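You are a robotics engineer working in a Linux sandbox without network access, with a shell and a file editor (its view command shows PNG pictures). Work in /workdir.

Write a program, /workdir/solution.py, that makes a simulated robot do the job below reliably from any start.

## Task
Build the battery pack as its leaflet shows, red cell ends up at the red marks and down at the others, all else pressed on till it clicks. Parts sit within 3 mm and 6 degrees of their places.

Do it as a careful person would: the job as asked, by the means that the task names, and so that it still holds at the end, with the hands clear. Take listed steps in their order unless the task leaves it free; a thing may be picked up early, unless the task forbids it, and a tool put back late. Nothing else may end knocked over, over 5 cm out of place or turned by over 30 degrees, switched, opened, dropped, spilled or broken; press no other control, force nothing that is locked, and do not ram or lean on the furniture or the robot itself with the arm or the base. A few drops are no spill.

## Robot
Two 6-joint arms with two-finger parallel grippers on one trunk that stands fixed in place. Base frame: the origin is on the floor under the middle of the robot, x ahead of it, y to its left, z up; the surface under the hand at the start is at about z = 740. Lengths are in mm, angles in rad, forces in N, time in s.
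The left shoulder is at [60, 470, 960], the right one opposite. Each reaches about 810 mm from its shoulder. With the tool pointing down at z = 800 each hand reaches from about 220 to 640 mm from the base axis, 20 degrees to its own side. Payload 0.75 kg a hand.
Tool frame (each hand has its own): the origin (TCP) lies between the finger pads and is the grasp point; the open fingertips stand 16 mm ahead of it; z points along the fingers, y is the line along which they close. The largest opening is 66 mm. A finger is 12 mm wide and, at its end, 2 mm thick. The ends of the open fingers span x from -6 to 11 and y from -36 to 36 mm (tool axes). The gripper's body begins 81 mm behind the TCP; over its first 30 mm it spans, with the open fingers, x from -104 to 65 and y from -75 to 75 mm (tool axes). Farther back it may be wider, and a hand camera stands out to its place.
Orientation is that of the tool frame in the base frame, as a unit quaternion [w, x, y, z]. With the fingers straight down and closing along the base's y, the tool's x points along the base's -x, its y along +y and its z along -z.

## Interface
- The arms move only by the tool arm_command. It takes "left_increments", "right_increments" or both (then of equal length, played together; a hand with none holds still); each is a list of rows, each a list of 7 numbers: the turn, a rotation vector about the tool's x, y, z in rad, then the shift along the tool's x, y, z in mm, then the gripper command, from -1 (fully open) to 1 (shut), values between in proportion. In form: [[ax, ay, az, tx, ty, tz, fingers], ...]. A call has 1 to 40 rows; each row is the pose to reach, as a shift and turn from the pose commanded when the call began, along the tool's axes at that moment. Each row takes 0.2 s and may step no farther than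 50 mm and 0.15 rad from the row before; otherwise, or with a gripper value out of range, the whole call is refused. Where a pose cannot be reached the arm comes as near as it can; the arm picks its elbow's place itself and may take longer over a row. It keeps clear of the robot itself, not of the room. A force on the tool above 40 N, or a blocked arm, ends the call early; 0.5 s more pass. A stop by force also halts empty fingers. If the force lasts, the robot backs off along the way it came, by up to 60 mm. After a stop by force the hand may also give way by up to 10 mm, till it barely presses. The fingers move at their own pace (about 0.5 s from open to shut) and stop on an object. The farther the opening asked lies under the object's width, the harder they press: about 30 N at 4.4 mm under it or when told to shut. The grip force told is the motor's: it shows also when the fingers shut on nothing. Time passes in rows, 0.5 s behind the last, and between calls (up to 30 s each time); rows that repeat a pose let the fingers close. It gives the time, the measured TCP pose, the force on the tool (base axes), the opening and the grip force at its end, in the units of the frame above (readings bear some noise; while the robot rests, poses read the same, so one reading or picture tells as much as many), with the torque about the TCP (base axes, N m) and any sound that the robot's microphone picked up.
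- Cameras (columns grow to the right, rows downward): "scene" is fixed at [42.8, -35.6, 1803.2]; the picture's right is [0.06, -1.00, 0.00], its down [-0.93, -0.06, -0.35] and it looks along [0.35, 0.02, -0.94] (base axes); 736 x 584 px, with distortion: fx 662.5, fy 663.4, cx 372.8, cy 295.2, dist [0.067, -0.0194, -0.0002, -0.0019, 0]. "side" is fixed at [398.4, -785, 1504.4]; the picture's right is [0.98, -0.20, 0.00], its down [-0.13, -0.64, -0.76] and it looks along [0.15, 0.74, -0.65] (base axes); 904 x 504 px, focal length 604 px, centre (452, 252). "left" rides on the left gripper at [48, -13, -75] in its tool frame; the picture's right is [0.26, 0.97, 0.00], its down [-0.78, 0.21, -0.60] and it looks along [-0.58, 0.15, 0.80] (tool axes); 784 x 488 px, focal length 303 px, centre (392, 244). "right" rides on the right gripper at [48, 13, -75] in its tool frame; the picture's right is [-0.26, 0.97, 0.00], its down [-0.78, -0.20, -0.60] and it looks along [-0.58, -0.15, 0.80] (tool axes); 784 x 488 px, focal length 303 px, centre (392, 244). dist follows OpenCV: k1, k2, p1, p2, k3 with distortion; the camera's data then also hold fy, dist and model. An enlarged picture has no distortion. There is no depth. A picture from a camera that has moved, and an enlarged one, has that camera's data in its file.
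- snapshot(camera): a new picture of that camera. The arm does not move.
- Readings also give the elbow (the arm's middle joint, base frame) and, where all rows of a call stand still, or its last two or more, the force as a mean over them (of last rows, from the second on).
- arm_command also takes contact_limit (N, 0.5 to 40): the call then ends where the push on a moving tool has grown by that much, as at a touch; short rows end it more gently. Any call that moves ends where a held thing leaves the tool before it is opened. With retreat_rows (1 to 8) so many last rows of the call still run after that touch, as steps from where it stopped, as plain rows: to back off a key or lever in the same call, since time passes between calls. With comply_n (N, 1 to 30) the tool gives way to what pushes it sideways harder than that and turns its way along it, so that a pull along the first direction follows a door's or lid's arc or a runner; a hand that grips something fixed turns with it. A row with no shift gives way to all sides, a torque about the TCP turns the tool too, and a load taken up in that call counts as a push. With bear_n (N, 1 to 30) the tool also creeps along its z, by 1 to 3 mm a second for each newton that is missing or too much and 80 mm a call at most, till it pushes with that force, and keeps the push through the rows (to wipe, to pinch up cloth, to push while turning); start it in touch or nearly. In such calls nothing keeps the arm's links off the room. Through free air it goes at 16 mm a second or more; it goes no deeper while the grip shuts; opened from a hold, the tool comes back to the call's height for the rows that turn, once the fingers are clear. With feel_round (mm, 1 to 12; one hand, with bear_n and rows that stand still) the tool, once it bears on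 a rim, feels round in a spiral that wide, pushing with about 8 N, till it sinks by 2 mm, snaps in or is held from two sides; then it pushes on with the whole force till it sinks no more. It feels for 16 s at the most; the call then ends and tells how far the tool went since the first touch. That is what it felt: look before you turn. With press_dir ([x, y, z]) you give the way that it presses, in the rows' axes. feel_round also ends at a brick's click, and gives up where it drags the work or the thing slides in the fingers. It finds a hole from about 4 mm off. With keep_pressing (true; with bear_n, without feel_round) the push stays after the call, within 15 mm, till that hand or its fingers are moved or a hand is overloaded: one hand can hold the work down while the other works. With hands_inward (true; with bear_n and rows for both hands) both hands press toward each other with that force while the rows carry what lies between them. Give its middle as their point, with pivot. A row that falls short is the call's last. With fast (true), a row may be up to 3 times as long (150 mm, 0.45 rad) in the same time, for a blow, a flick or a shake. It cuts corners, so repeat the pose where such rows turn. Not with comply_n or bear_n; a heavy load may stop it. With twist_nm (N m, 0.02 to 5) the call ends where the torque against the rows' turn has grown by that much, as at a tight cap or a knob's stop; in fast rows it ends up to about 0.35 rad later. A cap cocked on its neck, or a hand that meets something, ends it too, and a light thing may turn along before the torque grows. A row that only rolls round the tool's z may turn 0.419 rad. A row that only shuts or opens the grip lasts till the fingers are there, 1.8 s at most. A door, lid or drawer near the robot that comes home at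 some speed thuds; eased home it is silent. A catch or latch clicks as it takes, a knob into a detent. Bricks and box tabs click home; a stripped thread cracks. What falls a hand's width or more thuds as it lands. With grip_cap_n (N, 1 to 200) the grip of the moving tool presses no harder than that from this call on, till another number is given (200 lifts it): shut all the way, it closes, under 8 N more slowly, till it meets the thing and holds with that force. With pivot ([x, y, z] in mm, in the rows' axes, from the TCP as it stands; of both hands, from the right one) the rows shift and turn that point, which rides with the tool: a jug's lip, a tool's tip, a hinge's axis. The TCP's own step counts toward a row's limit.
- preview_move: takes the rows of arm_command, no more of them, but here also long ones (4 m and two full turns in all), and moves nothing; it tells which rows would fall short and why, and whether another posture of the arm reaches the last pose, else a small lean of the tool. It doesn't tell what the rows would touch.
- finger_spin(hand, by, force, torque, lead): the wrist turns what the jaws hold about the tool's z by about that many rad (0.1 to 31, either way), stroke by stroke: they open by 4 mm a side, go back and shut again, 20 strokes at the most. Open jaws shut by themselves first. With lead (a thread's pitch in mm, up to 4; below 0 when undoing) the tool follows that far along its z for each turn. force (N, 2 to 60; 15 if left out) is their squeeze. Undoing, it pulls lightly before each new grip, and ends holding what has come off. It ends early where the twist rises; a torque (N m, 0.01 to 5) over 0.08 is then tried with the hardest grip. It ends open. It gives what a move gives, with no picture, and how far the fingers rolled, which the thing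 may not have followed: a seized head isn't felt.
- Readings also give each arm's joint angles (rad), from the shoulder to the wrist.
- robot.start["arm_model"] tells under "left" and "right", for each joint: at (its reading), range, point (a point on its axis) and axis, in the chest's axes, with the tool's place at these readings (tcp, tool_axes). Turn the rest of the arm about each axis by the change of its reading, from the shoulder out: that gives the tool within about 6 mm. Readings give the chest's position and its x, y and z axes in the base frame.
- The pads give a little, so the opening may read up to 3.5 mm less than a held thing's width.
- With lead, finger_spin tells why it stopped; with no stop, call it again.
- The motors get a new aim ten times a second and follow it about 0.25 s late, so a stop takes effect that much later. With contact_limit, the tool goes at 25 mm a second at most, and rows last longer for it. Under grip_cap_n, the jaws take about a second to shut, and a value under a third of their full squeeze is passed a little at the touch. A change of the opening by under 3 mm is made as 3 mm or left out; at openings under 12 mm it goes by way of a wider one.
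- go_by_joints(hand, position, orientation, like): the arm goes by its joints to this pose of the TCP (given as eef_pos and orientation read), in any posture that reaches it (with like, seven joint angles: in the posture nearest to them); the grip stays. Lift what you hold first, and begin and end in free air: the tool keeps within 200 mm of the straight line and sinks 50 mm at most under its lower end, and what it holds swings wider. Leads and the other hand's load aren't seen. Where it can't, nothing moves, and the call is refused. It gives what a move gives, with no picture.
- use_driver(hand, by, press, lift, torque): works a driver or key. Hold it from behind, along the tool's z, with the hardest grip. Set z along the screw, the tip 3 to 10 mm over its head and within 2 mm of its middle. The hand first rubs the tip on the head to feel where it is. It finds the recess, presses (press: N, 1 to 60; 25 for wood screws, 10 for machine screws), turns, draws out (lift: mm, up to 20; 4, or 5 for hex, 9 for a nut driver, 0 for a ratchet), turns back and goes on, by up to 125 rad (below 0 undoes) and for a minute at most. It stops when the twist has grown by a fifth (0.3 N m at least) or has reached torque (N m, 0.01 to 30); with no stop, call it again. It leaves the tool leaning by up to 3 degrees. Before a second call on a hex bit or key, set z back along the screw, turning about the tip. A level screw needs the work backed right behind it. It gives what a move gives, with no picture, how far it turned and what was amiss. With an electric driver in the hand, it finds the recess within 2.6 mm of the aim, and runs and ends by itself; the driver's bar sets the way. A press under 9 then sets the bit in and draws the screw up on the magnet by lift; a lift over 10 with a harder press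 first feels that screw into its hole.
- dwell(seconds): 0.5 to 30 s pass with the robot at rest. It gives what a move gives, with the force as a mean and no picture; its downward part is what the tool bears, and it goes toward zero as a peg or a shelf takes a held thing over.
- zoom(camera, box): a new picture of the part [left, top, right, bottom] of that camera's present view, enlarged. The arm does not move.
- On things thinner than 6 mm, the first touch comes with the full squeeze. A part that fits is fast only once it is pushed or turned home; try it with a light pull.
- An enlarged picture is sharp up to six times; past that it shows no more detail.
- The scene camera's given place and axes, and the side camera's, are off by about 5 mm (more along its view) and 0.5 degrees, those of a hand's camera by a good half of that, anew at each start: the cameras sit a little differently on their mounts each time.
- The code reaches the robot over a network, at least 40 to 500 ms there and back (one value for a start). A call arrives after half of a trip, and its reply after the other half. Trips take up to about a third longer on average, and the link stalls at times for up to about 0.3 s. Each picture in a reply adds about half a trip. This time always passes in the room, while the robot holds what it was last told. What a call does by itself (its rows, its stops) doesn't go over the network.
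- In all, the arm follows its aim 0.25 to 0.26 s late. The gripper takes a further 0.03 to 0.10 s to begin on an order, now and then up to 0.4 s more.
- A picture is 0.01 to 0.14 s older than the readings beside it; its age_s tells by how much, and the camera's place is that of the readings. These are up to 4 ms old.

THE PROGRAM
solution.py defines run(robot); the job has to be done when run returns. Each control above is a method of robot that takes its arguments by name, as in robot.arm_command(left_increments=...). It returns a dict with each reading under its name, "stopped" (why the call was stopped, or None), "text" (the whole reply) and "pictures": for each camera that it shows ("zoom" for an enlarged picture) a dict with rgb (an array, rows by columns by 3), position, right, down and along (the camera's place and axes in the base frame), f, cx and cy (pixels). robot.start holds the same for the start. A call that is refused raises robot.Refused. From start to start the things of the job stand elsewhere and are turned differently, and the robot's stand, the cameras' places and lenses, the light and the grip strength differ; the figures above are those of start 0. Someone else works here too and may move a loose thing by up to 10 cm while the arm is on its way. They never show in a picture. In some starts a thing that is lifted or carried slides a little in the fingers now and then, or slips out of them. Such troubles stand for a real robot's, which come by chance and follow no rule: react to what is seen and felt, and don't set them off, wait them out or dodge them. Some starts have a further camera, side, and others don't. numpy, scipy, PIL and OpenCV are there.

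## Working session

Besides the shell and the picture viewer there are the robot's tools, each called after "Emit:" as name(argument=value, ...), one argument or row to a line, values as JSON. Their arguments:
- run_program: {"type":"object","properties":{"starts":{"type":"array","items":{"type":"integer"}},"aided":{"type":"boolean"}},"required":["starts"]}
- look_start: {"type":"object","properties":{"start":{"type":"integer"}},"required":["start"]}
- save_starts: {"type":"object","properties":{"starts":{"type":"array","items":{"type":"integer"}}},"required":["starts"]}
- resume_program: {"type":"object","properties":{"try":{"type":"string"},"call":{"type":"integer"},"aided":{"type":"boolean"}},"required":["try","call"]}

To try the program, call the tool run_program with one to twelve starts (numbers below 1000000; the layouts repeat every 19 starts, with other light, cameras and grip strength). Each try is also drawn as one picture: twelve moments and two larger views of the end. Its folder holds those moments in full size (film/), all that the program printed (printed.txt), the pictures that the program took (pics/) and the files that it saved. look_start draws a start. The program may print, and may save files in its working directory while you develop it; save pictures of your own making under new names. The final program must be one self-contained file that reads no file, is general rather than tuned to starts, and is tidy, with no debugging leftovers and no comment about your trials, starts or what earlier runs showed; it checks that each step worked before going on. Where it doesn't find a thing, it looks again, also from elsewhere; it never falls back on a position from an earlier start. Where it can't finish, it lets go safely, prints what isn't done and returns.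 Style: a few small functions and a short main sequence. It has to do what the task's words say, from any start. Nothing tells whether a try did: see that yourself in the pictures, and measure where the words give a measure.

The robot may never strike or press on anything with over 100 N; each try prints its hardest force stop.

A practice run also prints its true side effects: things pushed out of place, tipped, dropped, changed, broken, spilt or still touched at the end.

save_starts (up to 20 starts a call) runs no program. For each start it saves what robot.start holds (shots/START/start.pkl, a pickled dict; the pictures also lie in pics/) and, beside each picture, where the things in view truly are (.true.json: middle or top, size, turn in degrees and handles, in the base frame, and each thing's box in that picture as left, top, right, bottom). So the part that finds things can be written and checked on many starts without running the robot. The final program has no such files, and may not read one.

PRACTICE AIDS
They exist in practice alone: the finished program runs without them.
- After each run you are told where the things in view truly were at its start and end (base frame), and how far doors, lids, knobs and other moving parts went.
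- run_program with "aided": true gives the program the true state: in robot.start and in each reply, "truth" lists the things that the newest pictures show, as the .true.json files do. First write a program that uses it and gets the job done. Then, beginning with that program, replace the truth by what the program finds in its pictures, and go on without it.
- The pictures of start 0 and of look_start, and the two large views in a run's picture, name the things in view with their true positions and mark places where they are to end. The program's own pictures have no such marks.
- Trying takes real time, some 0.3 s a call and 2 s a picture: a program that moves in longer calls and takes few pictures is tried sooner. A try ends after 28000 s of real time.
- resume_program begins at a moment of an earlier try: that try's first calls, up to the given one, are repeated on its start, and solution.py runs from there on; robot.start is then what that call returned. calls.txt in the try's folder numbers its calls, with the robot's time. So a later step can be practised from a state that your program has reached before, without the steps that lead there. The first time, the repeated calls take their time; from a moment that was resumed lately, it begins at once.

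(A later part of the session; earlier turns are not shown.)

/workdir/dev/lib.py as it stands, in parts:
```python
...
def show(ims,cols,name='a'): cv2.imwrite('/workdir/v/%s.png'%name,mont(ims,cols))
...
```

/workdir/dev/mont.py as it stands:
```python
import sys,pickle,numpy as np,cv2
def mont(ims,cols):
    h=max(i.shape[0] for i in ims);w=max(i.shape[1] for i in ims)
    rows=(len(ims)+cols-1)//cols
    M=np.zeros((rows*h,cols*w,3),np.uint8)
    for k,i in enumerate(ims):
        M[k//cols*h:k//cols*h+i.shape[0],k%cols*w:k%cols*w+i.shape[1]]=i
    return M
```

Emit:
run_program(
  starts=[201,202,203,204,205,206,207,208,209,210,211,212],
)

```text
start 201: the program ran to its end; ended at 1540 s after 1307 calls; force stops 0; side effects: none; picture: runs/044_start201/film.png
truly, at the start (base frame, mm): battery cell middle [531.0, 247.0, 783.0], turned -58.0 degrees; battery cell middle [556.0, 90.0, 783.0], turned -90.0 degrees; battery cell middle [440.0, 115.0, 783.0], turned -18.0 degrees; battery cell middle [496.0, 282.0, 783.0], turned -90.0 degrees; battery cell middle [530.0, 128.0, 783.0], turned -10.0 degrees; battery cell middle [398.0, 198.0, 783.0], turned 75.0 degrees; battery cell middle [556.0, 186.0, 783.0], turned -90.0 degrees; battery cell middle [414.0, 48.0, 783.0], turned 41.0 degrees; battery cell middle [556.0, 282.0, 783.0], turned -90.0 degrees; battery cell middle [459.0, 265.0, 783.0], turned 135.0 degrees; protection board middle [466.0, -220.0, 767.0], turned -90.0 degrees; blade fuse middle [572.0, -20.0, 756.0], turned -136.0 degrees; terminal block middle [357.0, 278.0, 765.0], turned -103.0 degrees; charge gauge middle [609.0, -12.0, 759.0], turned -34.0 degrees; battery lid middle [561.0, -220.0, 781.0],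 turned -90.0 degrees; release button middle [351.0, -264.0, 758.0], turned 173.0 degrees
truly, at the end (base frame, mm): battery cell middle [505.0, -28.0, 787.0], turned -179.0 degrees; battery cell middle [525.0, -50.0, 787.0], turned -78.0 degrees; battery cell middle [526.0, -29.0, 787.0], turned -70.0 degrees; battery cell middle [506.0, -7.0, 787.0], turned 39.0 degrees; battery cell middle [523.0, -71.0, 787.0], turned -83.0 degrees; battery cell middle [529.0, 13.0, 787.0], turned -81.0 degrees; battery cell middle [504.0, -49.0, 787.0], turned -36.0 degrees; battery cell middle [508.0, 14.0, 787.0], turned 56.0 degrees; battery cell middle [527.0, -8.0, 787.0], turned -47.0 degrees; battery cell middle [503.0, -70.0, 787.0], turned 13.0 degrees; protection board middle [516.0, -28.0, 827.0], turned -94.0 degrees; blade fuse middle [518.0, 6.0, 836.0], turned 87.0 degrees; terminal block middle [515.0, -28.0, 839.0], turned 86.0 degrees; charge gauge middle [513.0, -62.0, 839.0], turned -95.0 degrees; battery lid middle [516.0, -28.0, 825.0], turned -95.0 degrees; release button middle [511.0, -82.0, 853.0], turned -95.0 degrees

start 202: the program ran to its end; ended at 1933 s after 1245 calls; force stops 0; side effects: none; picture: runs/044_start202/film.png
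truly, at the start (base frame, mm): battery cell middle [612.0, 217.0, 783.0], turned -18.0 degrees; battery cell middle [556.0, 90.0, 783.0], turned -90.0 degrees; battery cell middle [463.0, 149.0, 783.0], turned 34.0 degrees; battery cell middle [496.0, 282.0, 783.0], turned -90.0 degrees; battery cell middle [595.0, 116.0, 783.0], turned 28.0 degrees; battery cell middle [465.0, 199.0, 783.0], turned -16.0 degrees; battery cell middle [556.0, 186.0, 783.0], turned -90.0 degrees; battery cell middle [428.0, 89.0, 783.0], turned -177.0 degrees; battery cell middle [556.0, 282.0, 783.0], turned -90.0 degrees; battery cell middle [496.0, 234.0, 783.0], turned -90.0 degrees; protection board middle [466.0, -220.0, 767.0], turned -90.0 degrees; blade fuse middle [322.0, -62.0, 756.0], turned -90.0 degrees; terminal block middle [313.0, 26.0, 765.0], turned 151.0 degrees; charge gauge middle [615.0, 286.0, 759.0], turned 18.0 degrees; battery lid middle [540.0, -305.0, 781.0], turned 86.0 degrees; release button middle [444.0, -59.0, 758.0], turned -160.0 degrees
truly, at the end (base frame, mm): battery cell middle [505.0, -71.0, 787.0], turned -96.0 degrees; battery cell middle [525.0, -49.0, 787.0], turned -75.0 degrees; battery cell middle [525.0, -28.0, 787.0], turned -72.0 degrees; battery cell middle [503.0, -7.0, 787.0], turned 14.0 degrees; battery cell middle [526.0, -70.0, 787.0], turned -30.0 degrees; battery cell middle [503.0, -29.0, 787.0], turned 71.0 degrees; battery cell middle [504.0, -49.0, 787.0], turned -28.0 degrees; battery cell middle [502.0, 13.0, 787.0], turned -174.0 degrees; battery cell middle [524.0, -7.0, 787.0], turned -32.0 degrees; battery cell middle [523.0, 14.0, 787.0], turned 148.0 degrees; protection board middle [514.0, -28.0, 827.0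], turned -89.0 degrees; blade fuse middle [513.0, 6.0, 836.0], turned 92.0 degrees; terminal block middle [514.0, -28.0, 839.0], turned -89.0 degrees; charge gauge middle [515.0, -62.0, 838.0], turned -90.0 degrees; battery lid middle [514.0, -28.0, 825.0], turned -90.0 degrees; release button middle [514.0, -82.0, 853.0], turned -90.0 degrees
setback: the terminal block is gone

start 203: the program ran to its end; ended at 1472 s after 1206 calls; force stops 0; side effects: none; picture: runs/044_start203/film.png
truly, at the start (base frame, mm): battery cell middle [556.0, 234.0, 783.0], turned -90.0 degrees; battery cell middle [556.0, 90.0, 783.0], turned -90.0 degrees; battery cell middle [400.0, 142.0, 783.0], turned -161.0 degrees; battery cell middle [496.0, 282.0, 783.0], turned -90.0 degrees; battery cell middle [537.0, 151.0, 783.0], turned 48.0 degrees; battery cell middle [457.0, 202.0, 783.0], turned -169.0 degrees; battery cell middle [556.0, 186.0, 783.0], turned -90.0 degrees; battery cell middle [421.0, 57.0, 783.0], turned 115.0 degrees; battery cell middle [556.0, 282.0, 783.0], turned -90.0 degrees; battery cell middle [460.0, 254.0, 783.0], turned -177.0 degrees; protection board middle [466.0, -220.0, 767.0], turned -90.0 degrees; blade fuse middle [311.0, -29.0, 756.0], turned 163.0 degrees; terminal block middle [599.0, 45.0, 765.0], turned -71.0 degrees; charge gauge middle [354.0, -64.0, 759.0], turned -60.0 degrees; battery lid middle [582.0, -187.0, 781.0], turned -106.0 degrees; release button middle [279.0, 18.0, 749.0], turned -156.0 degrees
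truly, at the end (base frame, mm): battery cell middle [528.0, 8.0, 787.0], turned -64.0 degrees; battery cell middle [526.0, -56.0, 787.0], turned -77.0 degrees; battery cell middle [505.0, -33.0, 787.0], turned 60.0 degrees; battery cell middle [528.0, -13.0, 787.0], turned 22.0 degrees; battery cell middle [525.0, -77.0, 787.0], turned -36.0 degrees; battery cell middle [527.0, -35.0, 787.0], turned 97.0 degrees; battery cell middle [505.0, -55.0, 787.0], turned -29.0 degrees; battery cell middle [507.0, 9.0, 787.0], turned 102.0 degrees; battery cell middle [506.0, -12.0, 787.0], turned 1.0 degrees; battery cell middle [504.0, -75.0, 787.0], turned 44.0 degrees; protection board middle [516.0, -34.0, 827.0], turned -93.0 degrees; blade fuse middle [517.0, 0.0, 835.0], turned 86.0 degrees; terminal block middle [516.0, -34.0, 839.0], turned -92.0 degrees; charge gauge middle [514.0, -68.0, 839.0], turned -94.0 degrees; battery lid middle [516.0, -34.0, 825.0], turned -93.0 degrees; release button middle [519.0, 20.0, 853.0], turned -94.0 degrees

start 204: the program ran to its end; ended at 2002 s after 1399 calls; force stops 0; side effects: none; picture: runs/044_start204/film.png
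truly, at the start (base frame, mm): battery cell middle [602.0, 216.0, 783.0], turned -122.0 degrees; battery cell middle [556.0, 90.0, 783.0], turned -90.0 degrees; battery cell middle [435.0, 134.0, 783.0], turned -75.0 degrees; battery cell middle [496.0, 282.0, 783.0], turned -90.0 degrees; battery cell middle [579.0, 151.0, 783.0], turned -33.0 degrees; battery cell middle [496.0, 186.0, 783.0], turned -90.0 degrees; battery cell middle [556.0, 186.0, 783.0], turned -90.0 degrees; battery cell middle [462.0, 72.0, 783.0], turned 159.0 degrees; battery cell middle [556.0, 282.0, 783.0], turned -90.0 degrees; battery cell middle [471.0, 226.0, 783.0], turned 25.0 degrees; protection board middle [466.0, -220.0, 767.0], turned -90.0 degrees; blade fuse middle [610.0, 18.0, 756.0], turned 59.0 degrees; terminal block middle [597.0, 263.0, 765.0], turned -9.0 degrees; charge gauge middle [464.0, 280.0, 759.0], turned 22.0 degrees; battery lid middle [325.0, -161.0, 781.0], turned 74.0 degrees; release button middle [399.0, -156.0, 758.0], turned -17.0 degrees
truly, at the end (base frame, mm): battery cell middle [519.0, -72.0, 787.0], turned -127.0 degrees; battery cell middle [501.0, -8.0, 787.0], turned 174.0 degrees; battery cell middle [521.0, -30.0, 787.0], turned 175.0 degrees; battery cell middle [522.0, -9.0, 787.0], turned -15.0 degrees; battery cell middle [498.0, -71.0, 787.0], turned -110.0 degrees; battery cell middle [502.0, 13.0, 787.0], turned 30.0 degrees; battery cell middle [520.0, -51.0, 787.0], turned -28.0 degrees; battery cell middle [500.0, -29.0, 787.0], turned 109.0 degrees; battery cell middle [499.0, -50.0, 787.0], turned -27.0 degrees; battery cell middle [523.0, 12.0, 787.0], turned -111.0 degrees; protection board middle [511.0, -29.0,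 827.0], turned -92.0 degrees; blade fuse middle [512.0, 5.0, 835.0], turned 88.0 degrees; terminal block middle [511.0, -29.0, 839.0], turned -92.0 degrees; charge gauge middle [509.0, -63.0, 839.0], turned -93.0 degrees; battery lid middle [511.0, -29.0, 825.0], turned -92.0 degrees; release button middle [513.0, 24.0, 853.0], turned -92.0 degrees
setback: the gauge is not between the fingers

start 205: the program ran to its end; ended at 1618 s after 1390 calls; force stops 0; side effects: none; picture: runs/044_start205/film.png
truly, at the start (base frame, mm): battery cell middle [602.0, 259.0, 783.0], turned 87.0 degrees; battery cell middle [556.0, 90.0, 783.0], turned -90.0 degrees; battery cell middle [469.0, 153.0, 783.0], turned 114.0 degrees; battery cell middle [496.0, 282.0, 783.0], turned -90.0 degrees; battery cell middle [603.0, 157.0, 783.0], turned -52.0 degrees; battery cell middle [522.0, 189.0, 783.0], turned 170.0 degrees; battery cell middle [556.0, 186.0, 783.0], turned -90.0 degrees; battery cell middle [496.0, 90.0, 783.0], turned -90.0 degrees; battery cell middle [556.0, 282.0, 783.0], turned -90.0 degrees; battery cell middle [430.0, 221.0, 783.0], turned -160.0 degrees; protection board middle [466.0, -220.0, 767.0], turned -90.0 degrees; blade fuse middle [413.0, -234.0, 756.0], turned -30.0 degrees; terminal block middle [438.0, 309.0, 765.0], turned -12.0 degrees; charge gauge middle [592.0, 87.0, 759.0], turned 16.0 degrees; battery lid middle [362.0, 2.0, 781.0], turned 31.0 degrees; release button middle [311.0, -202.0, 758.0], turned -164.0 degrees
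truly, at the end (base frame, mm): battery cell middle [505.0, -28.0, 787.0], turned 1.0 degrees; battery cell middle [527.0, -8.0, 787.0], turned -37.0 degrees; battery cell middle [526.0, -29.0, 787.0], turned 31.0 degrees; battery cell middle [505.0, -49.0, 787.0], turned -178.0 degrees; battery cell middle [524.0, -71.0, 787.0], turned -148.0 degrees; battery cell middle [504.0, -70.0, 787.0], turned 50.0 degrees; battery cell middle [506.0, -7.0, 787.0], turned -169.0 degrees; battery cell middle [528.0, 13.0, 787.0], turned -59.0 degrees; battery cell middle [526.0, -50.0, 787.0], turned 167.0 degrees; battery cell middle [507.0, 13.0, 787.0], turned 166.0 degrees; protection board middle [516.0, -29.0, 827.0], turned -92.0 degrees; blade fuse middle [517.0, 5.0, 835.0], turned 90.0 degrees; terminal block middle [516.0, -29.0, 839.0], turned -93.0 degrees; charge gauge middle [514.0, -63.0, 839.0], turned -94.0 degrees; battery lid middle [516.0, -29.0, 825.0], turned -92.0 degrees; release button middle [518.0, 25.0, 853.0], turned -92.0 degrees
setback: the button is gone

start 206: the program ran to its end; ended at 1585 s after 1243 calls; force stops 0; side effects: none; picture: runs/044_start206/film.png
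truly, at the start (base frame, mm): battery cell middle [585.0, 236.0, 783.0], turned 125.0 degrees; battery cell middle [556.0, 90.0, 783.0], turned -90.0 degrees; battery cell middle [455.0, 121.0, 783.0], turned -69.0 degrees; battery cell middle [496.0, 282.0, 783.0], turned -90.0 degrees; battery cell middle [556.0, 138.0, 783.0], turned -90.0 degrees; battery cell middle [496.0, 186.0, 783.0], turned -90.0 degrees; battery cell middle [556.0, 186.0, 783.0], turned -90.0 degrees; battery cell middle [384.0, 52.0, 783.0], turned 10.0 degrees; battery cell middle [556.0, 282.0, 783.0], turned -90.0 degrees; battery cell middle [429.0, 217.0, 783.0], turned 167.0 degrees; protection board middle [466.0, -220.0, 767.0], turned -90.0 degrees; blade fuse middle [404.0, -103.0, 756.0], turned 28.0 degrees; terminal block middle [450.0, -98.0, 765.0], turned 89.0 degrees; charge gauge middle [317.0, 43.0, 759.0], turned 83.0 degrees; battery lid middle [594.0, -255.0, 781.0], turned 81.0 degrees; release button middle [303.0, 120.0, 758.0], turned 164.0 degrees
truly, at the end (base frame, mm): battery cell middle [503.0, -69.0, 787.0], turned 159.0 degrees; battery cell middle [524.0, -48.0, 787.0], turned -43.0 degrees; battery cell middle [525.0, -27.0, 787.0], turned -138.0 degrees; battery cell middle [524.0, -6.0, 787.0], turned 9.0 degrees; battery cell middle [524.0, 14.0, 787.0], turned -169.0 degrees; battery cell middle [504.0, 15.0, 787.0], turned 27.0 degrees; battery cell middle [503.0, -48.0, 787.0], turned -28.0 degrees; battery cell middle [504.0, -28.0, 787.0], turned 11.0 degrees; battery cell middle [503.0, -6.0, 787.0], turned -17.0 degrees; battery cell middle [524.0, -69.0, 787.0], turned 170.0 degrees; protection board middle [514.0, -27.0, 827.0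], turned -90.0 degrees; blade fuse middle [514.0, 7.0, 835.0], turned 91.0 degrees; terminal block middle [514.0, -27.0, 839.0], turned 89.0 degrees; charge gauge middle [514.0, -61.0, 839.0], turned -91.0 degrees; battery lid middle [514.0, -27.0, 825.0], turned -91.0 degrees; release button middle [515.0, 27.0, 853.0], turned 91.0 degrees
setback: the board is not in the fingers

start 207: the program ran to its end; ended at 1923 s after 1309 calls; force stops 0; side effects: none; picture: runs/044_start207/film.png
truly, at the start (base frame, mm): battery cell middle [556.0, 234.0, 783.0], turned -90.0 degrees; battery cell middle [556.0, 90.0, 783.0], turned -90.0 degrees; battery cell middle [461.0, 168.0, 783.0], turned 98.0 degrees; battery cell middle [496.0, 282.0, 783.0], turned -90.0 degrees; battery cell middle [556.0, 138.0, 783.0], turned -90.0 degrees; battery cell middle [496.0, 186.0, 783.0], turned -90.0 degrees; battery cell middle [556.0, 186.0, 783.0], turned -90.0 degrees; battery cell middle [504.0, 58.0, 783.0], turned 171.0 degrees; battery cell middle [556.0, 282.0, 783.0], turned -90.0 degrees; battery cell middle [385.0, 234.0, 783.0], turned 131.0 degrees; protection board middle [466.0, -220.0, 767.0], turned -90.0 degrees; blade fuse middle [368.0, 183.0, 756.0], turned 23.0 degrees; terminal block middle [451.0, 88.0, 765.0], turned 129.0 degrees; charge gauge middle [574.0, 30.0, 759.0], turned 122.0 degrees; battery lid middle [572.0, -299.0, 781.0], turned -87.0 degrees; release button middle [422.0, -220.0, 758.0], turned 11.0 degrees
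truly, at the end (base frame, mm): battery cell middle [526.0, -29.0, 787.0], turned -57.0 degrees; battery cell middle [526.0, -49.0, 787.0], turned -42.0 degrees; battery cell middle [505.0, -70.0, 787.0], turned 171.0 degrees; battery cell middle [505.0, -7.0, 787.0], turned -8.0 degrees; battery cell middle [506.0, -29.0, 787.0], turned -69.0 degrees; battery cell middle [506.0, 14.0, 787.0], turned 12.0 degrees; battery cell middle [506.0, -50.0, 787.0], turned -58.0 degrees; battery cell middle [527.0, 14.0, 787.0], turned 176.0 degrees; battery cell middle [527.0, -8.0, 787.0], turned -161.0 degrees; battery cell middle [526.0, -71.0, 787.0], turned 167.0 degrees; protection board middle [516.0, -28.0, 827.0], turned -91.0 degrees; blade fuse middle [516.0, 6.0, 835.0], turned 89.0 degrees; terminal block middle [516.0, -28.0, 839.0], turned 89.0 degrees; charge gauge middle [515.0, -62.0, 839.0], turned -92.0 degrees; battery lid middle [516.0, -28.0, 825.0], turned -92.0 degrees; release button middle [517.0, 26.0, 853.0], turned -91.0 degrees

start 208: the program ran to its end; ended at 1923 s after 1296 calls; force stops 0; side effects: none; picture: runs/044_start208/film.png
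truly, at the start (base frame, mm): battery cell middle [598.0, 234.0, 783.0], turned 97.0 degrees; battery cell middle [556.0, 90.0, 783.0], turned -90.0 degrees; battery cell middle [496.0, 138.0, 783.0], turned -90.0 degrees; battery cell middle [496.0, 282.0, 783.0], turned -90.0 degrees; battery cell middle [595.0, 123.0, 783.0], turned 138.0 degrees; battery cell middle [496.0, 186.0, 783.0], turned -90.0 degrees; battery cell middle [556.0, 186.0, 783.0], turned -90.0 degrees; battery cell middle [424.0, 38.0, 783.0], turned 118.0 degrees; battery cell middle [556.0, 282.0, 783.0], turned -90.0 degrees; battery cell middle [432.0, 207.0, 783.0], turned -134.0 degrees; protection board middle [466.0, -220.0, 767.0], turned -90.0 degrees; blade fuse middle [366.0, -136.0, 756.0], turned -6.0 degrees; terminal block middle [329.0, 130.0, 765.0], turned 59.0 degrees; charge gauge middle [603.0, 170.0, 759.0], turned -87.0 degrees; battery lid middle [354.0, -54.0, 781.0], turned 150.0 degrees; release button middle [328.0, -146.0, 758.0], turned -108.0 degrees
truly, at the end (base frame, mm): battery cell middle [522.0, 18.0, 787.0], turned 100.0 degrees; battery cell middle [521.0, -46.0, 787.0], turned -69.0 degrees; battery cell middle [501.0, 18.0, 787.0], turned 15.0 degrees; battery cell middle [521.0, -4.0, 787.0], turned 168.0 degrees; battery cell middle [500.0, -66.0, 787.0], turned 145.0 degrees; battery cell middle [521.0, -25.0, 787.0], turned -35.0 degrees; battery cell middle [501.0, -3.0, 787.0], turned -30.0 degrees; battery cell middle [520.0, -66.0, 787.0], turned -114.0 degrees; battery cell middle [500.0, -45.0, 787.0], turned -155.0 degrees; battery cell middle [500.0, -24.0, 787.0], turned -81.0 degrees; protection board middle [511.0, -24.0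, 827.0], turned -91.0 degrees; blade fuse middle [511.0, 10.0, 836.0], turned 91.0 degrees; terminal block middle [511.0, -24.0, 839.0], turned 89.0 degrees; charge gauge middle [510.0, -58.0, 838.0], turned -91.0 degrees; battery lid middle [511.0, -24.0, 825.0], turned -91.0 degrees; release button middle [510.0, -78.0, 853.0], turned -91.0 degrees
setback: the cell is not in the fingers

start 209: the program ran to its end; ended at 1767 s after 1379 calls; force stops 0; side effects: none; picture: runs/044_start209/film.png
truly, at the start (base frame, mm): battery cell middle [578.0, 238.0, 783.0], turned -18.0 degrees; battery cell middle [556.0, 90.0, 783.0], turned -90.0 degrees; battery cell middle [473.0, 125.0, 783.0], turned 41.0 degrees; battery cell middle [496.0, 282.0, 783.0], turned -90.0 degrees; battery cell middle [654.0, 114.0, 749.0], turned -85.0 degrees; battery cell middle [466.0, 191.0, 783.0], turned 149.0 degrees; battery cell middle [556.0, 186.0, 783.0], turned -90.0 degrees; battery cell middle [496.0, 90.0, 783.0], turned -90.0 degrees; battery cell middle [556.0, 282.0, 783.0], turned -90.0 degrees; battery cell middle [456.0, 252.0, 783.0], turned -130.0 degrees; protection board middle [466.0, -220.0, 767.0], turned -90.0 degrees; blade fuse middle [605.0, -8.0, 756.0], turned 27.0 degrees; terminal block middle [313.0, 50.0, 765.0], turned 7.0 degrees; charge gauge middle [618.0, 200.0, 759.0], turned -11.0 degrees; battery lid middle [467.0, -336.0, 781.0], turned 4.0 degrees; release button middle [327.0, 94.0, 758.0], turned -164.0 degrees
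truly, at the end (base frame, mm): battery cell middle [504.0, 13.0, 787.0], turned 49.0 degrees; battery cell middle [524.0, -8.0, 787.0], turned -29.0 degrees; battery cell middle [524.0, -29.0, 787.0], turned -21.0 degrees; battery cell middle [503.0, -50.0, 787.0], turned -150.0 degrees; battery cell middle [523.0, -71.0, 787.0], turned -2.0 degrees; battery cell middle [502.0, -71.0, 787.0], turned 73.0 degrees; battery cell middle [503.0, -8.0, 787.0], turned -11.0 degrees; battery cell middle [503.0, -29.0, 787.0], turned -50.0 degrees; battery cell middle [524.0, -50.0, 787.0], turned 176.0 degrees; battery cell middle [525.0, 13.0, 787.0], turned -125.0 degrees; protection board middle [514.0, -29.0, 827.0], turned -91.0 degrees; blade fuse middle [515.0, 5.0, 836.0], turned 88.0 degrees; terminal block middle [514.0, -29.0, 839.0], turned 89.0 degrees; charge gauge middle [513.0, -63.0, 839.0], turned -92.0 degrees; battery lid middle [514.0, -29.0, 825.0], turned -92.0 degrees; release button middle [515.0, 25.0, 853.0], turned 89.0 degrees

start 210: the program ran to its end; ended at 2011 s after 1368 calls; force stops 0; side effects: none; picture: runs/044_start210/film.png
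truly, at the start (base frame, mm): battery cell middle [556.0, 234.0, 783.0], turned -90.0 degrees; battery cell middle [556.0, 90.0, 783.0], turned -90.0 degrees; battery cell middle [469.0, 125.0, 783.0], turned -57.0 degrees; battery cell middle [496.0, 282.0, 783.0], turned -90.0 degrees; battery cell middle [587.0, 132.0, 783.0], turned -63.0 degrees; battery cell middle [452.0, 174.0, 783.0], turned 129.0 degrees; battery cell middle [556.0, 186.0, 783.0], turned -90.0 degrees; battery cell middle [459.0, 17.0, 783.0], turned 123.0 degrees; battery cell middle [556.0, 282.0, 783.0], turned -90.0 degrees; battery cell middle [433.0, 239.0, 783.0], turned -55.0 degrees; protection board middle [466.0, -220.0, 767.0], turned -90.0 degrees; blade fuse middle [280.0, 21.0, 745.0], turned 42.0 degrees; terminal block middle [381.0, -144.0, 765.0], turned 108.0 degrees; charge gauge middle [391.0, -2.0, 759.0], turned 105.0 degrees; battery lid middle [561.0, -220.0, 781.0], turned -90.0 degrees; release button middle [572.0, 31.0, 758.0], turned 132.0 degrees
truly, at the end (base frame, mm): battery cell middle [502.0, -61.0, 787.0], turned -51.0 degrees; battery cell middle [504.0, 1.0, 787.0], turned -115.0 degrees; battery cell middle [524.0, -21.0, 787.0], turned -121.0 degrees; battery cell middle [503.0, -41.0, 787.0], turned -156.0 degrees; battery cell middle [523.0, -62.0, 787.0], turned -28.0 degrees; battery cell middle [503.0, -20.0, 787.0], turned -158.0 degrees; battery cell middle [524.0, 1.0, 787.0], turned -139.0 degrees; battery cell middle [504.0, 22.0, 787.0], turned 81.0 degrees; battery cell middle [523.0, -41.0, 787.0], turned 175.0 degrees; battery cell middle [525.0, 22.0, 787.0], turned -12.0 degrees; protection board middle [513.0, -20.0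, 827.0], turned -92.0 degrees; blade fuse middle [514.0, 14.0, 835.0], turned 88.0 degrees; terminal block middle [513.0, -20.0, 839.0], turned -92.0 degrees; charge gauge middle [512.0, -54.0, 839.0], turned -92.0 degrees; battery lid middle [513.0, -20.0, 825.0], turned -92.0 degrees; release button middle [515.0, 34.0, 853.0], turned -92.0 degrees

start 211: the program ran to its end; ended at 1737 s after 1375 calls; force stops 0; side effects: none; picture: runs/044_start211/film.png
truly, at the start (base frame, mm): battery cell middle [556.0, 234.0, 783.0], turned -90.0 degrees; battery cell middle [556.0, 90.0, 783.0], turned -90.0 degrees; battery cell middle [449.0, 136.0, 783.0], turned 162.0 degrees; battery cell middle [496.0, 282.0, 783.0], turned -90.0 degrees; battery cell middle [591.0, 123.0, 783.0], turned -40.0 degrees; battery cell middle [519.0, 192.0, 783.0], turned 119.0 degrees; battery cell middle [556.0, 186.0, 783.0], turned -90.0 degrees; battery cell middle [458.0, 80.0, 783.0], turned -149.0 degrees; battery cell middle [556.0, 282.0, 783.0], turned -90.0 degrees; battery cell middle [437.0, 262.0, 783.0], turned 72.0 degrees; protection board middle [466.0, -220.0, 767.0], turned -90.0 degrees; blade fuse middle [590.0, 248.0, 756.0], turned -81.0 degrees; terminal block middle [353.0, 50.0, 765.0], turned -133.0 degrees; charge gauge middle [350.0, 251.0, 759.0], turned -79.0 degrees; battery lid middle [351.0, -334.0, 781.0], turned -18.0 degrees; release button middle [586.0, -18.0, 758.0], turned -122.0 degrees
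truly, at the end (base frame, mm): battery cell middle [501.0, -70.0, 787.0], turned -71.0 degrees; battery cell middle [523.0, -50.0, 787.0], turned -44.0 degrees; battery cell middle [523.0, -29.0, 787.0], turned 110.0 degrees; battery cell middle [503.0, -8.0, 787.0], turned -13.0 degrees; battery cell middle [502.0, -28.0, 787.0], turned -54.0 degrees; battery cell middle [524.0, 13.0, 787.0], turned 120.0 degrees; battery cell middle [502.0, -49.0, 787.0], turned -33.0 degrees; battery cell middle [503.0, 14.0, 787.0], turned -158.0 degrees; battery cell middle [524.0, -8.0, 787.0], turned -166.0 degrees; battery cell middle [522.0, -71.0, 787.0], turned -14.0 degrees; protection board middle [513.0, -29.0, 827.0], turned -91.0 degrees; blade fuse middle [513.0, 5.0, 835.0], turned 88.0 degrees; terminal block middle [512.0, -29.0, 839.0], turned -91.0 degrees; charge gauge middle [512.0, -63.0, 839.0], turned -92.0 degrees; battery lid middle [513.0, -29.0, 825.0], turned -92.0 degrees; release button middle [510.0, -83.0, 853.0], turned -92.0 degrees

start 212: the program ran to its end; ended at 1676 s after 1342 calls; force stops 0; side effects: none; picture: runs/044_start212/film.png
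truly, at the start (base frame, mm): battery cell middle [613.0, 259.0, 783.0], turned 37.0 degrees; battery cell middle [556.0, 90.0, 783.0], turned -90.0 degrees; battery cell middle [496.0, 138.0, 783.0], turned -90.0 degrees; battery cell middle [496.0, 282.0, 783.0], turned -90.0 degrees; battery cell middle [583.0, 124.0, 783.0], turned -161.0 degrees; battery cell middle [454.0, 217.0, 783.0], turned 82.0 degrees; battery cell middle [556.0, 186.0, 783.0], turned -90.0 degrees; battery cell middle [503.0, 60.0, 783.0], turned 11.0 degrees; battery cell middle [556.0, 282.0, 783.0], turned -90.0 degrees; battery cell middle [459.0, 265.0, 783.0], turned -135.0 degrees; protection board middle [466.0, -220.0, 767.0], turned -90.0 degrees; blade fuse middle [455.0, 72.0, 756.0], turned 89.0 degrees; terminal block middle [436.0, -32.0, 765.0], turned 139.0 degrees; charge gauge middle [627.0, 146.0, 756.0], turned 0.0 degrees; battery lid middle [534.0, -252.0, 781.0], turned 84.0 degrees; release button middle [419.0, 44.0, 758.0], turned 126.0 degrees
truly, at the end (base frame, mm): battery cell middle [507.0, -67.0, 787.0], turned -33.0 degrees; battery cell middle [507.0, -46.0, 787.0], turned -124.0 degrees; battery cell middle [509.0, 17.0, 787.0], turned -94.0 degrees; battery cell middle [528.0, -46.0, 787.0], turned -81.0 degrees; battery cell middle [508.0, -25.0, 787.0], turned 146.0 degrees; battery cell middle [528.0, -67.0, 787.0], turned -2.0 degrees; battery cell middle [529.0, -4.0, 787.0], turned -93.0 degrees; battery cell middle [530.0, 16.0, 787.0], turned -63.0 degrees; battery cell middle [508.0, -4.0, 787.0], turned -52.0 degrees; battery cell middle [529.0, -26.0, 787.0], turned 146.0 degrees; protection board middle [518.0, -25.0, 827.0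], turned -91.0 degrees; blade fuse middle [519.0, 9.0, 836.0], turned 88.0 degrees; terminal block middle [518.0, -25.0, 839.0], turned -91.0 degrees; charge gauge middle [518.0, -59.0, 839.0], turned 88.0 degrees; battery lid middle [518.0, -25.0, 825.0], turned -90.0 degrees; release button middle [518.0, -79.0, 853.0], turned -90.0 degrees
setback: the cell is not in the fingers
```

```bash
cd /workdir; cp solution.py dev/solution_044.py; for d in runs/044_start*; do echo "== $d"; cat $d/printed.txt; done; cd dev; cat f1.py; timeout 300 python f1.py 044; ls -la ../v/a.png ../v/b.png v/a.png v/b.png 2>/dev/null
```

```text
== runs/044_start201
== runs/044_start202
setback: the terminal block is gone
== runs/044_start203
== runs/044_start204
setback: the gauge is not between the fingers
== runs/044_start205
setback: the button is gone
== runs/044_start206
setback: the board is not in the fingers
== runs/044_start207
== runs/044_start208
setback: the cell is not in the fingers
== runs/044_start209
== runs/044_start210
== runs/044_start211
== runs/044_start212
setback: the cell is not in the fingers
from lib import *
r=int(sys.argv[1]);ims=[]
for d in sorted(glob.glob('/workdir/runs/%03d_*'%r)):
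    fs=sorted(glob.glob(d+'/pics/*_zoom.png'),key=lambda f:int(f.split('/')[-1].split('_')[0]))[-2:]
    for f in fs:
        im=cv2.imread(f);im=(255*(im/255)**.75).astype(np.uint8);im=cv2.resize(im,(392,244),interpolation=cv2.INTER_AREA);cv2.putText(im,d.split('start')[1],(5,18),0,.6,(0,0,255),2);ims.append(im)
show(ims,4)
ims=[]
for d in sorted(glob.glob('/workdir/runs/%03d_*'%r)):
    im=cv2.imread(sorted(glob.glob(d+'/film/*'))[-1])[100:270,160:500];im=cv2.resize(im,None,fx=1.6,fy=1.6,interpolation=cv2.INTER_CUBIC);cv2.putText(im,d.split('start')[1],(5,18),0,.6,(0,0,255),2);ims.append(im)
show(ims,3,'b')
-rw-r--r-- 1 agent agent 3402789 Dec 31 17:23 ../v/a.png
-rw-r--r-- 1 agent agent 2596010 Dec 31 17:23 ../v/b.png
```

View /workdir/v/a.png

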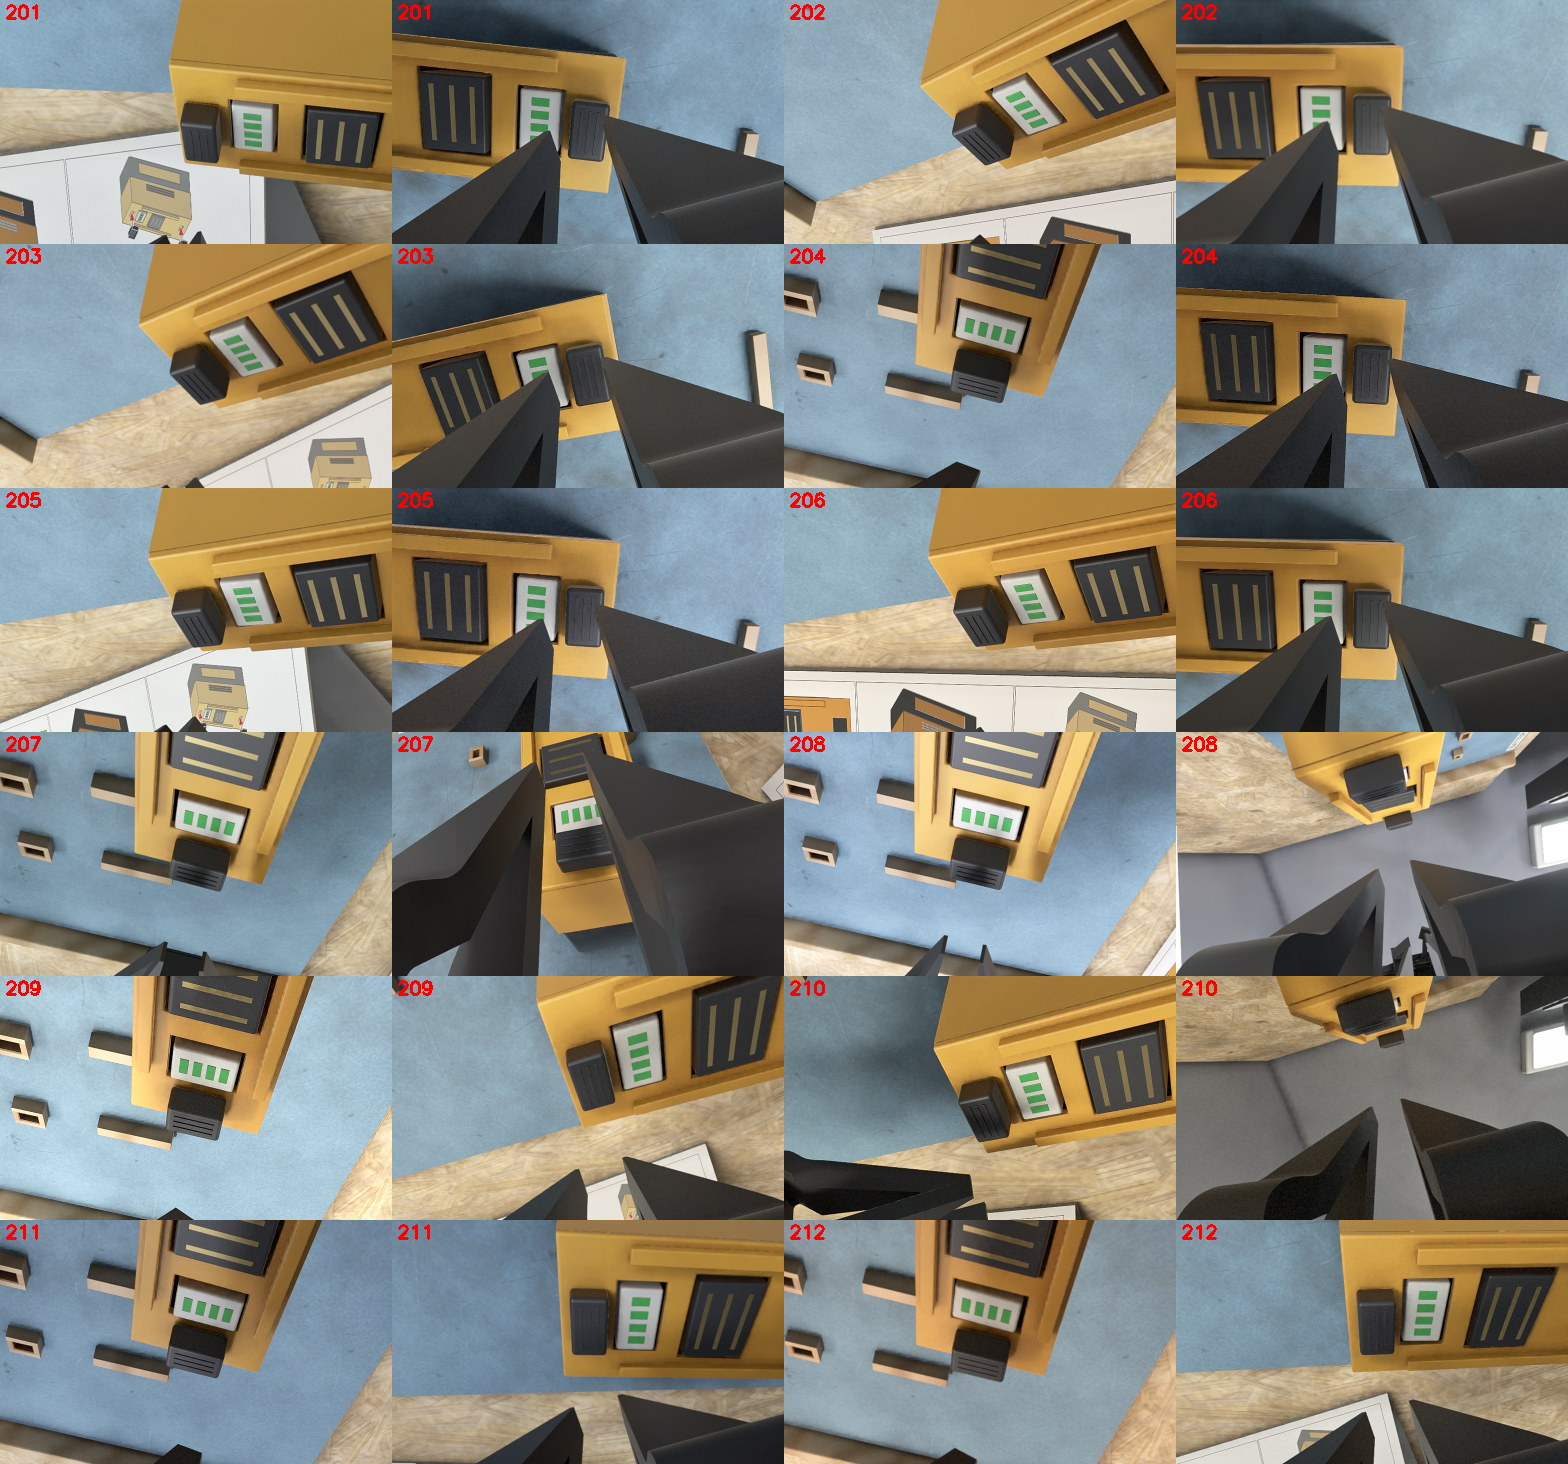

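View /workdir/v/b.png

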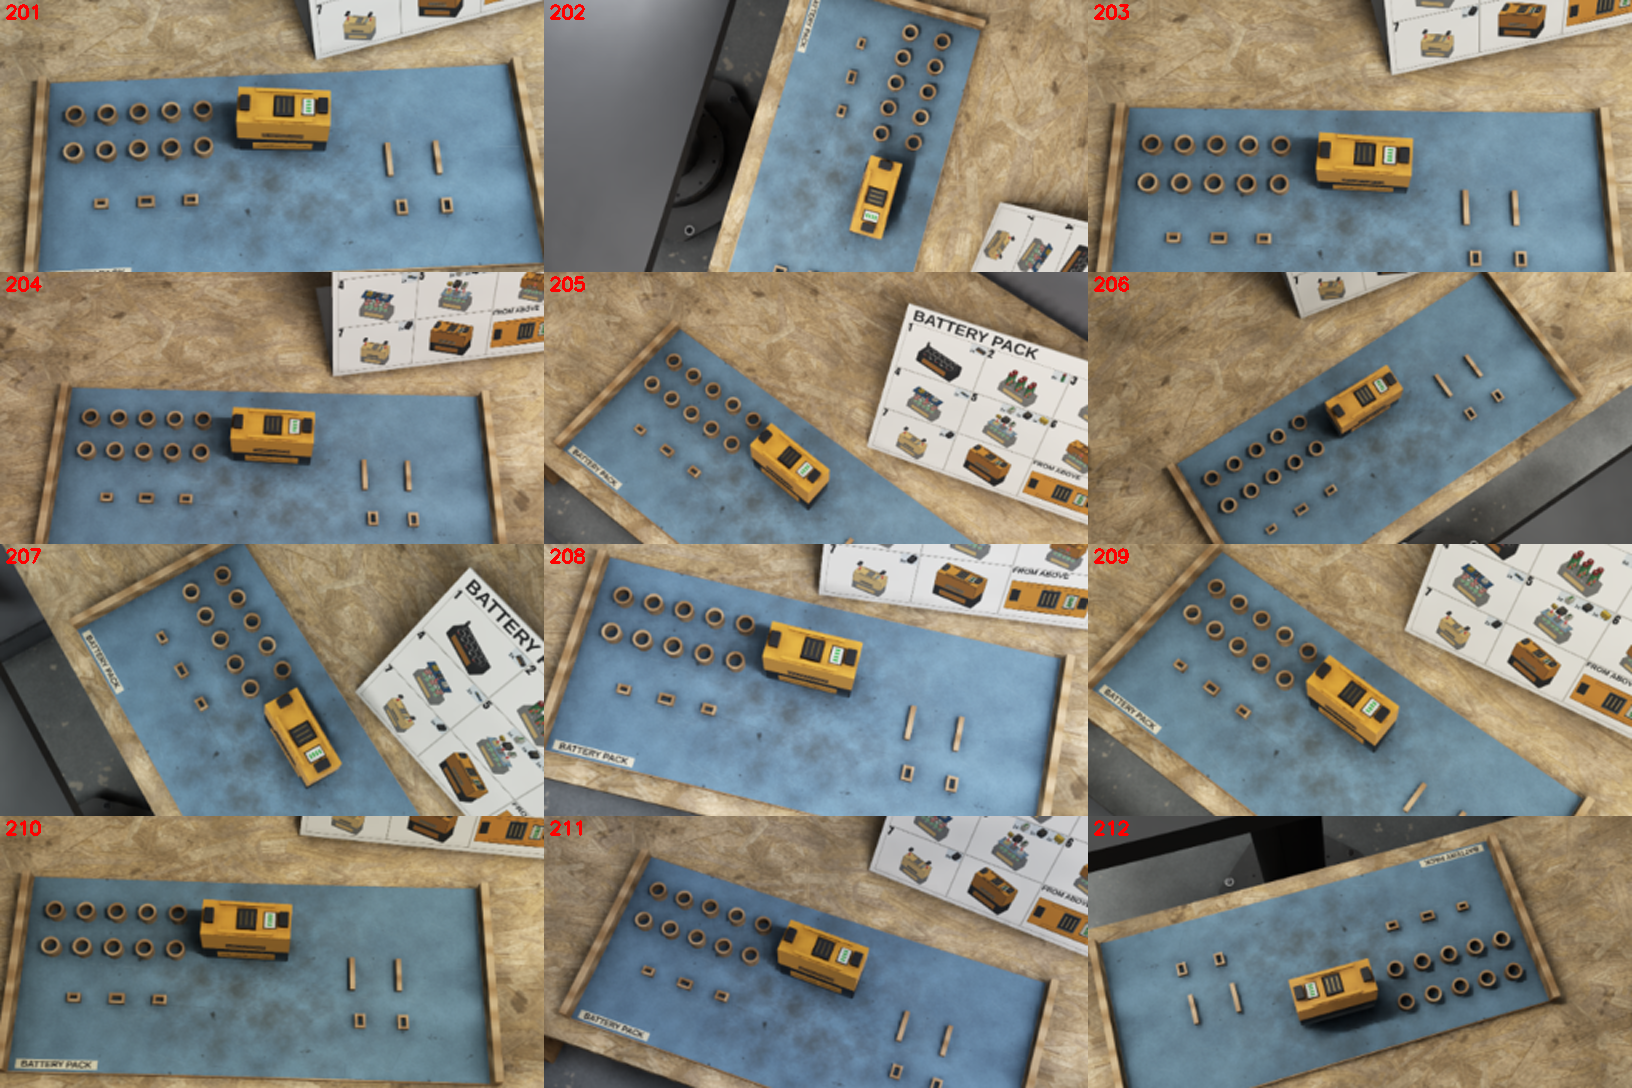

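```bash
cd /workdir/dev; cat > f3.py <<'E'
from lib import *
ims=[]
for s in (208,210):
    d='/workdir/runs/044_start%d'%s
    fs=sorted(glob.glob(d+'/pics/*_zoom.png'),key=lambda f:int(f.split('/')[-1].split('_')[0]))[-2:]
    for f in fs:
        im=cv2.imread(f);im=(255*(im/255)**.65).astype(np.uint8);im=cv2.resize(im,(784,488));cv2.putText(im,str(s),(5,18),0,.6,(0,0,255),2);ims.append(im)
show(ims,2)
E
timeout 120 python f3.py; ls ../runs/044_start208/film; ls ../runs/044_start208/pics | wc -l; head -5 ../runs/044_start208/calls.txt; grep -c . ../runs/044_start208/calls.txt; grep -n -i -E "snap[^s]|thud|pop" ../runs/044_start208/calls.txt | head -20
```

```text
00_0s.png
01_41s.png
02_94s.png
03_175s.png
04_293s.png
05_451s.png
06_693s.png
07_855s.png
08_1055s.png
09_1299s.png
10_1600s.png
11_1923s.png
518
1 1.8 s go_by_joints
2 3.2 s dwell
3 5.1 s arm_command
4 7.7 s go_by_joints
5 9.0 s dwell
1289
```

View /workdir/v/a.png

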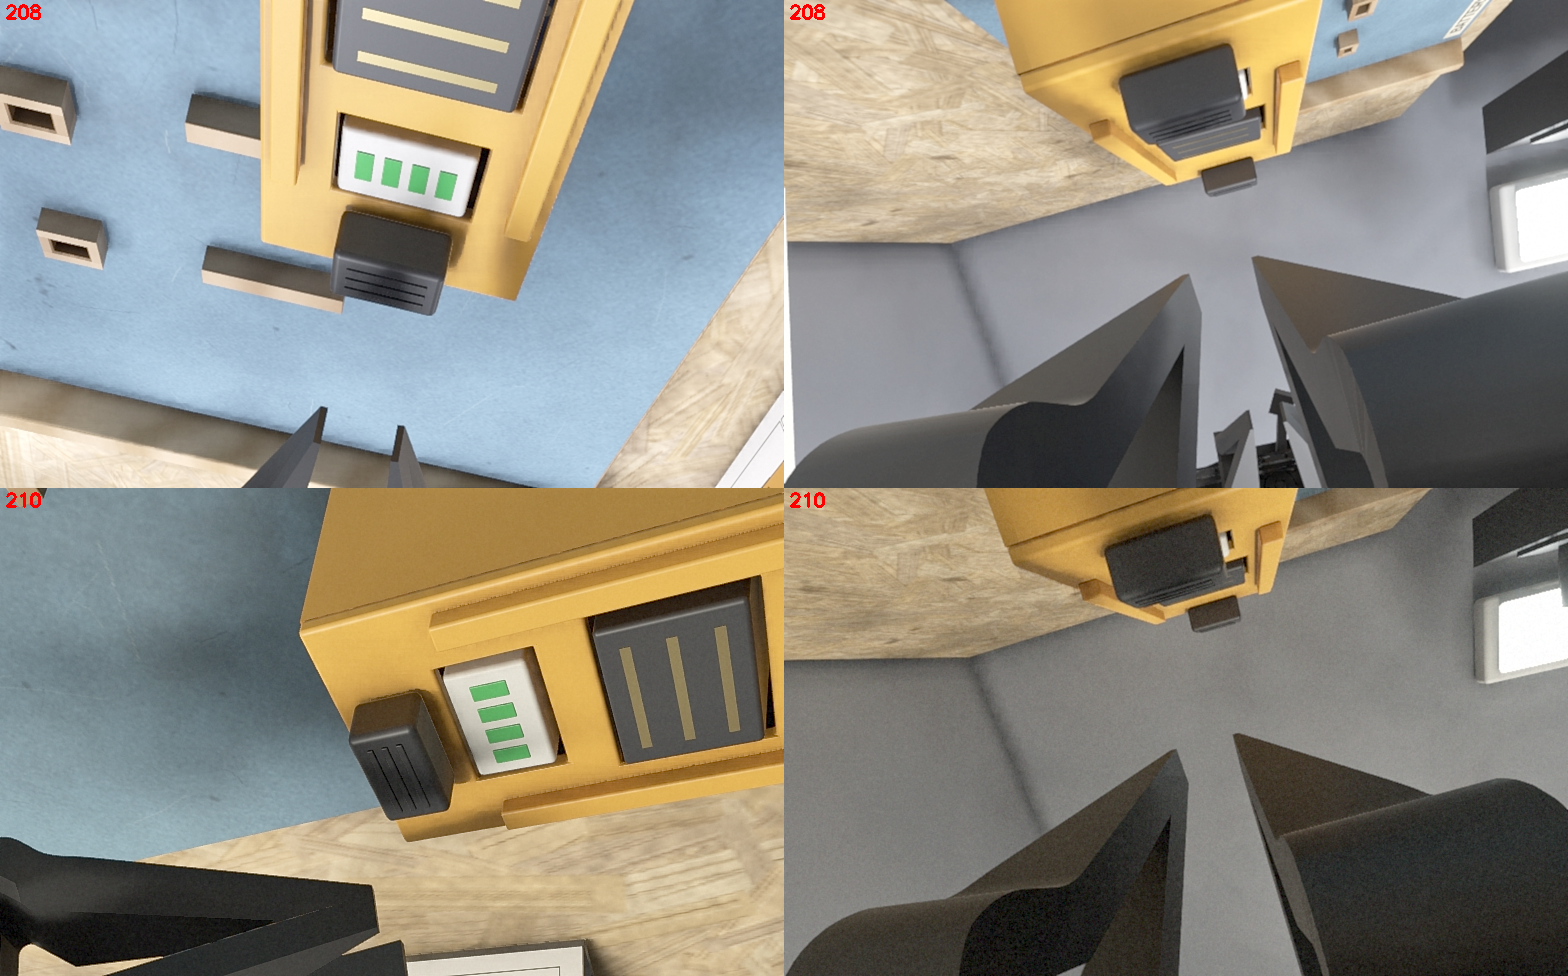

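```bash
cd /workdir/dev; cat > f4.py <<'E'
from lib import *
# last hand close-up in which at least five red cell ends show
ims=[]
for d in sorted(glob.glob('/workdir/runs/044_*')):
    fs=sorted(glob.glob(d+'/pics/*_zoom.png'),key=lambda f:int(f.split('/')[-1].split('_')[0]))
    best=None
    for f in fs[len(fs)*4//10:len(fs)*9//10]:
        im=cv2.imread(f);im=cv2.resize(im,(392,244),interpolation=cv2.INTER_AREA)
        b,g,r=[im[...,i].astype(float) for i in range(3)]
        m=((r>1.9*g)&(r>1.9*b)&(r>70)).astype(np.uint8)
        n,_,st,_=cv2.connectedComponentsWithStats(m)
        big=[s for s in st[1:] if s[4]>150]
        if len(big)>=6: best=(f,im)
    f,im=best
    im=cv2.resize(cv2.imread(f),(523,325),interpolation=cv2.INTER_AREA);im=(255*(im/255)**.75).astype(np.uint8)
    cv2.putText(im,d.split('start')[1]+' '+f.split('/')[-1],(5,18),0,.6,(0,0,255),2);ims.append(im)
show(ims,3)
E
timeout 500 python f4.py
```

```text
(no output)
```

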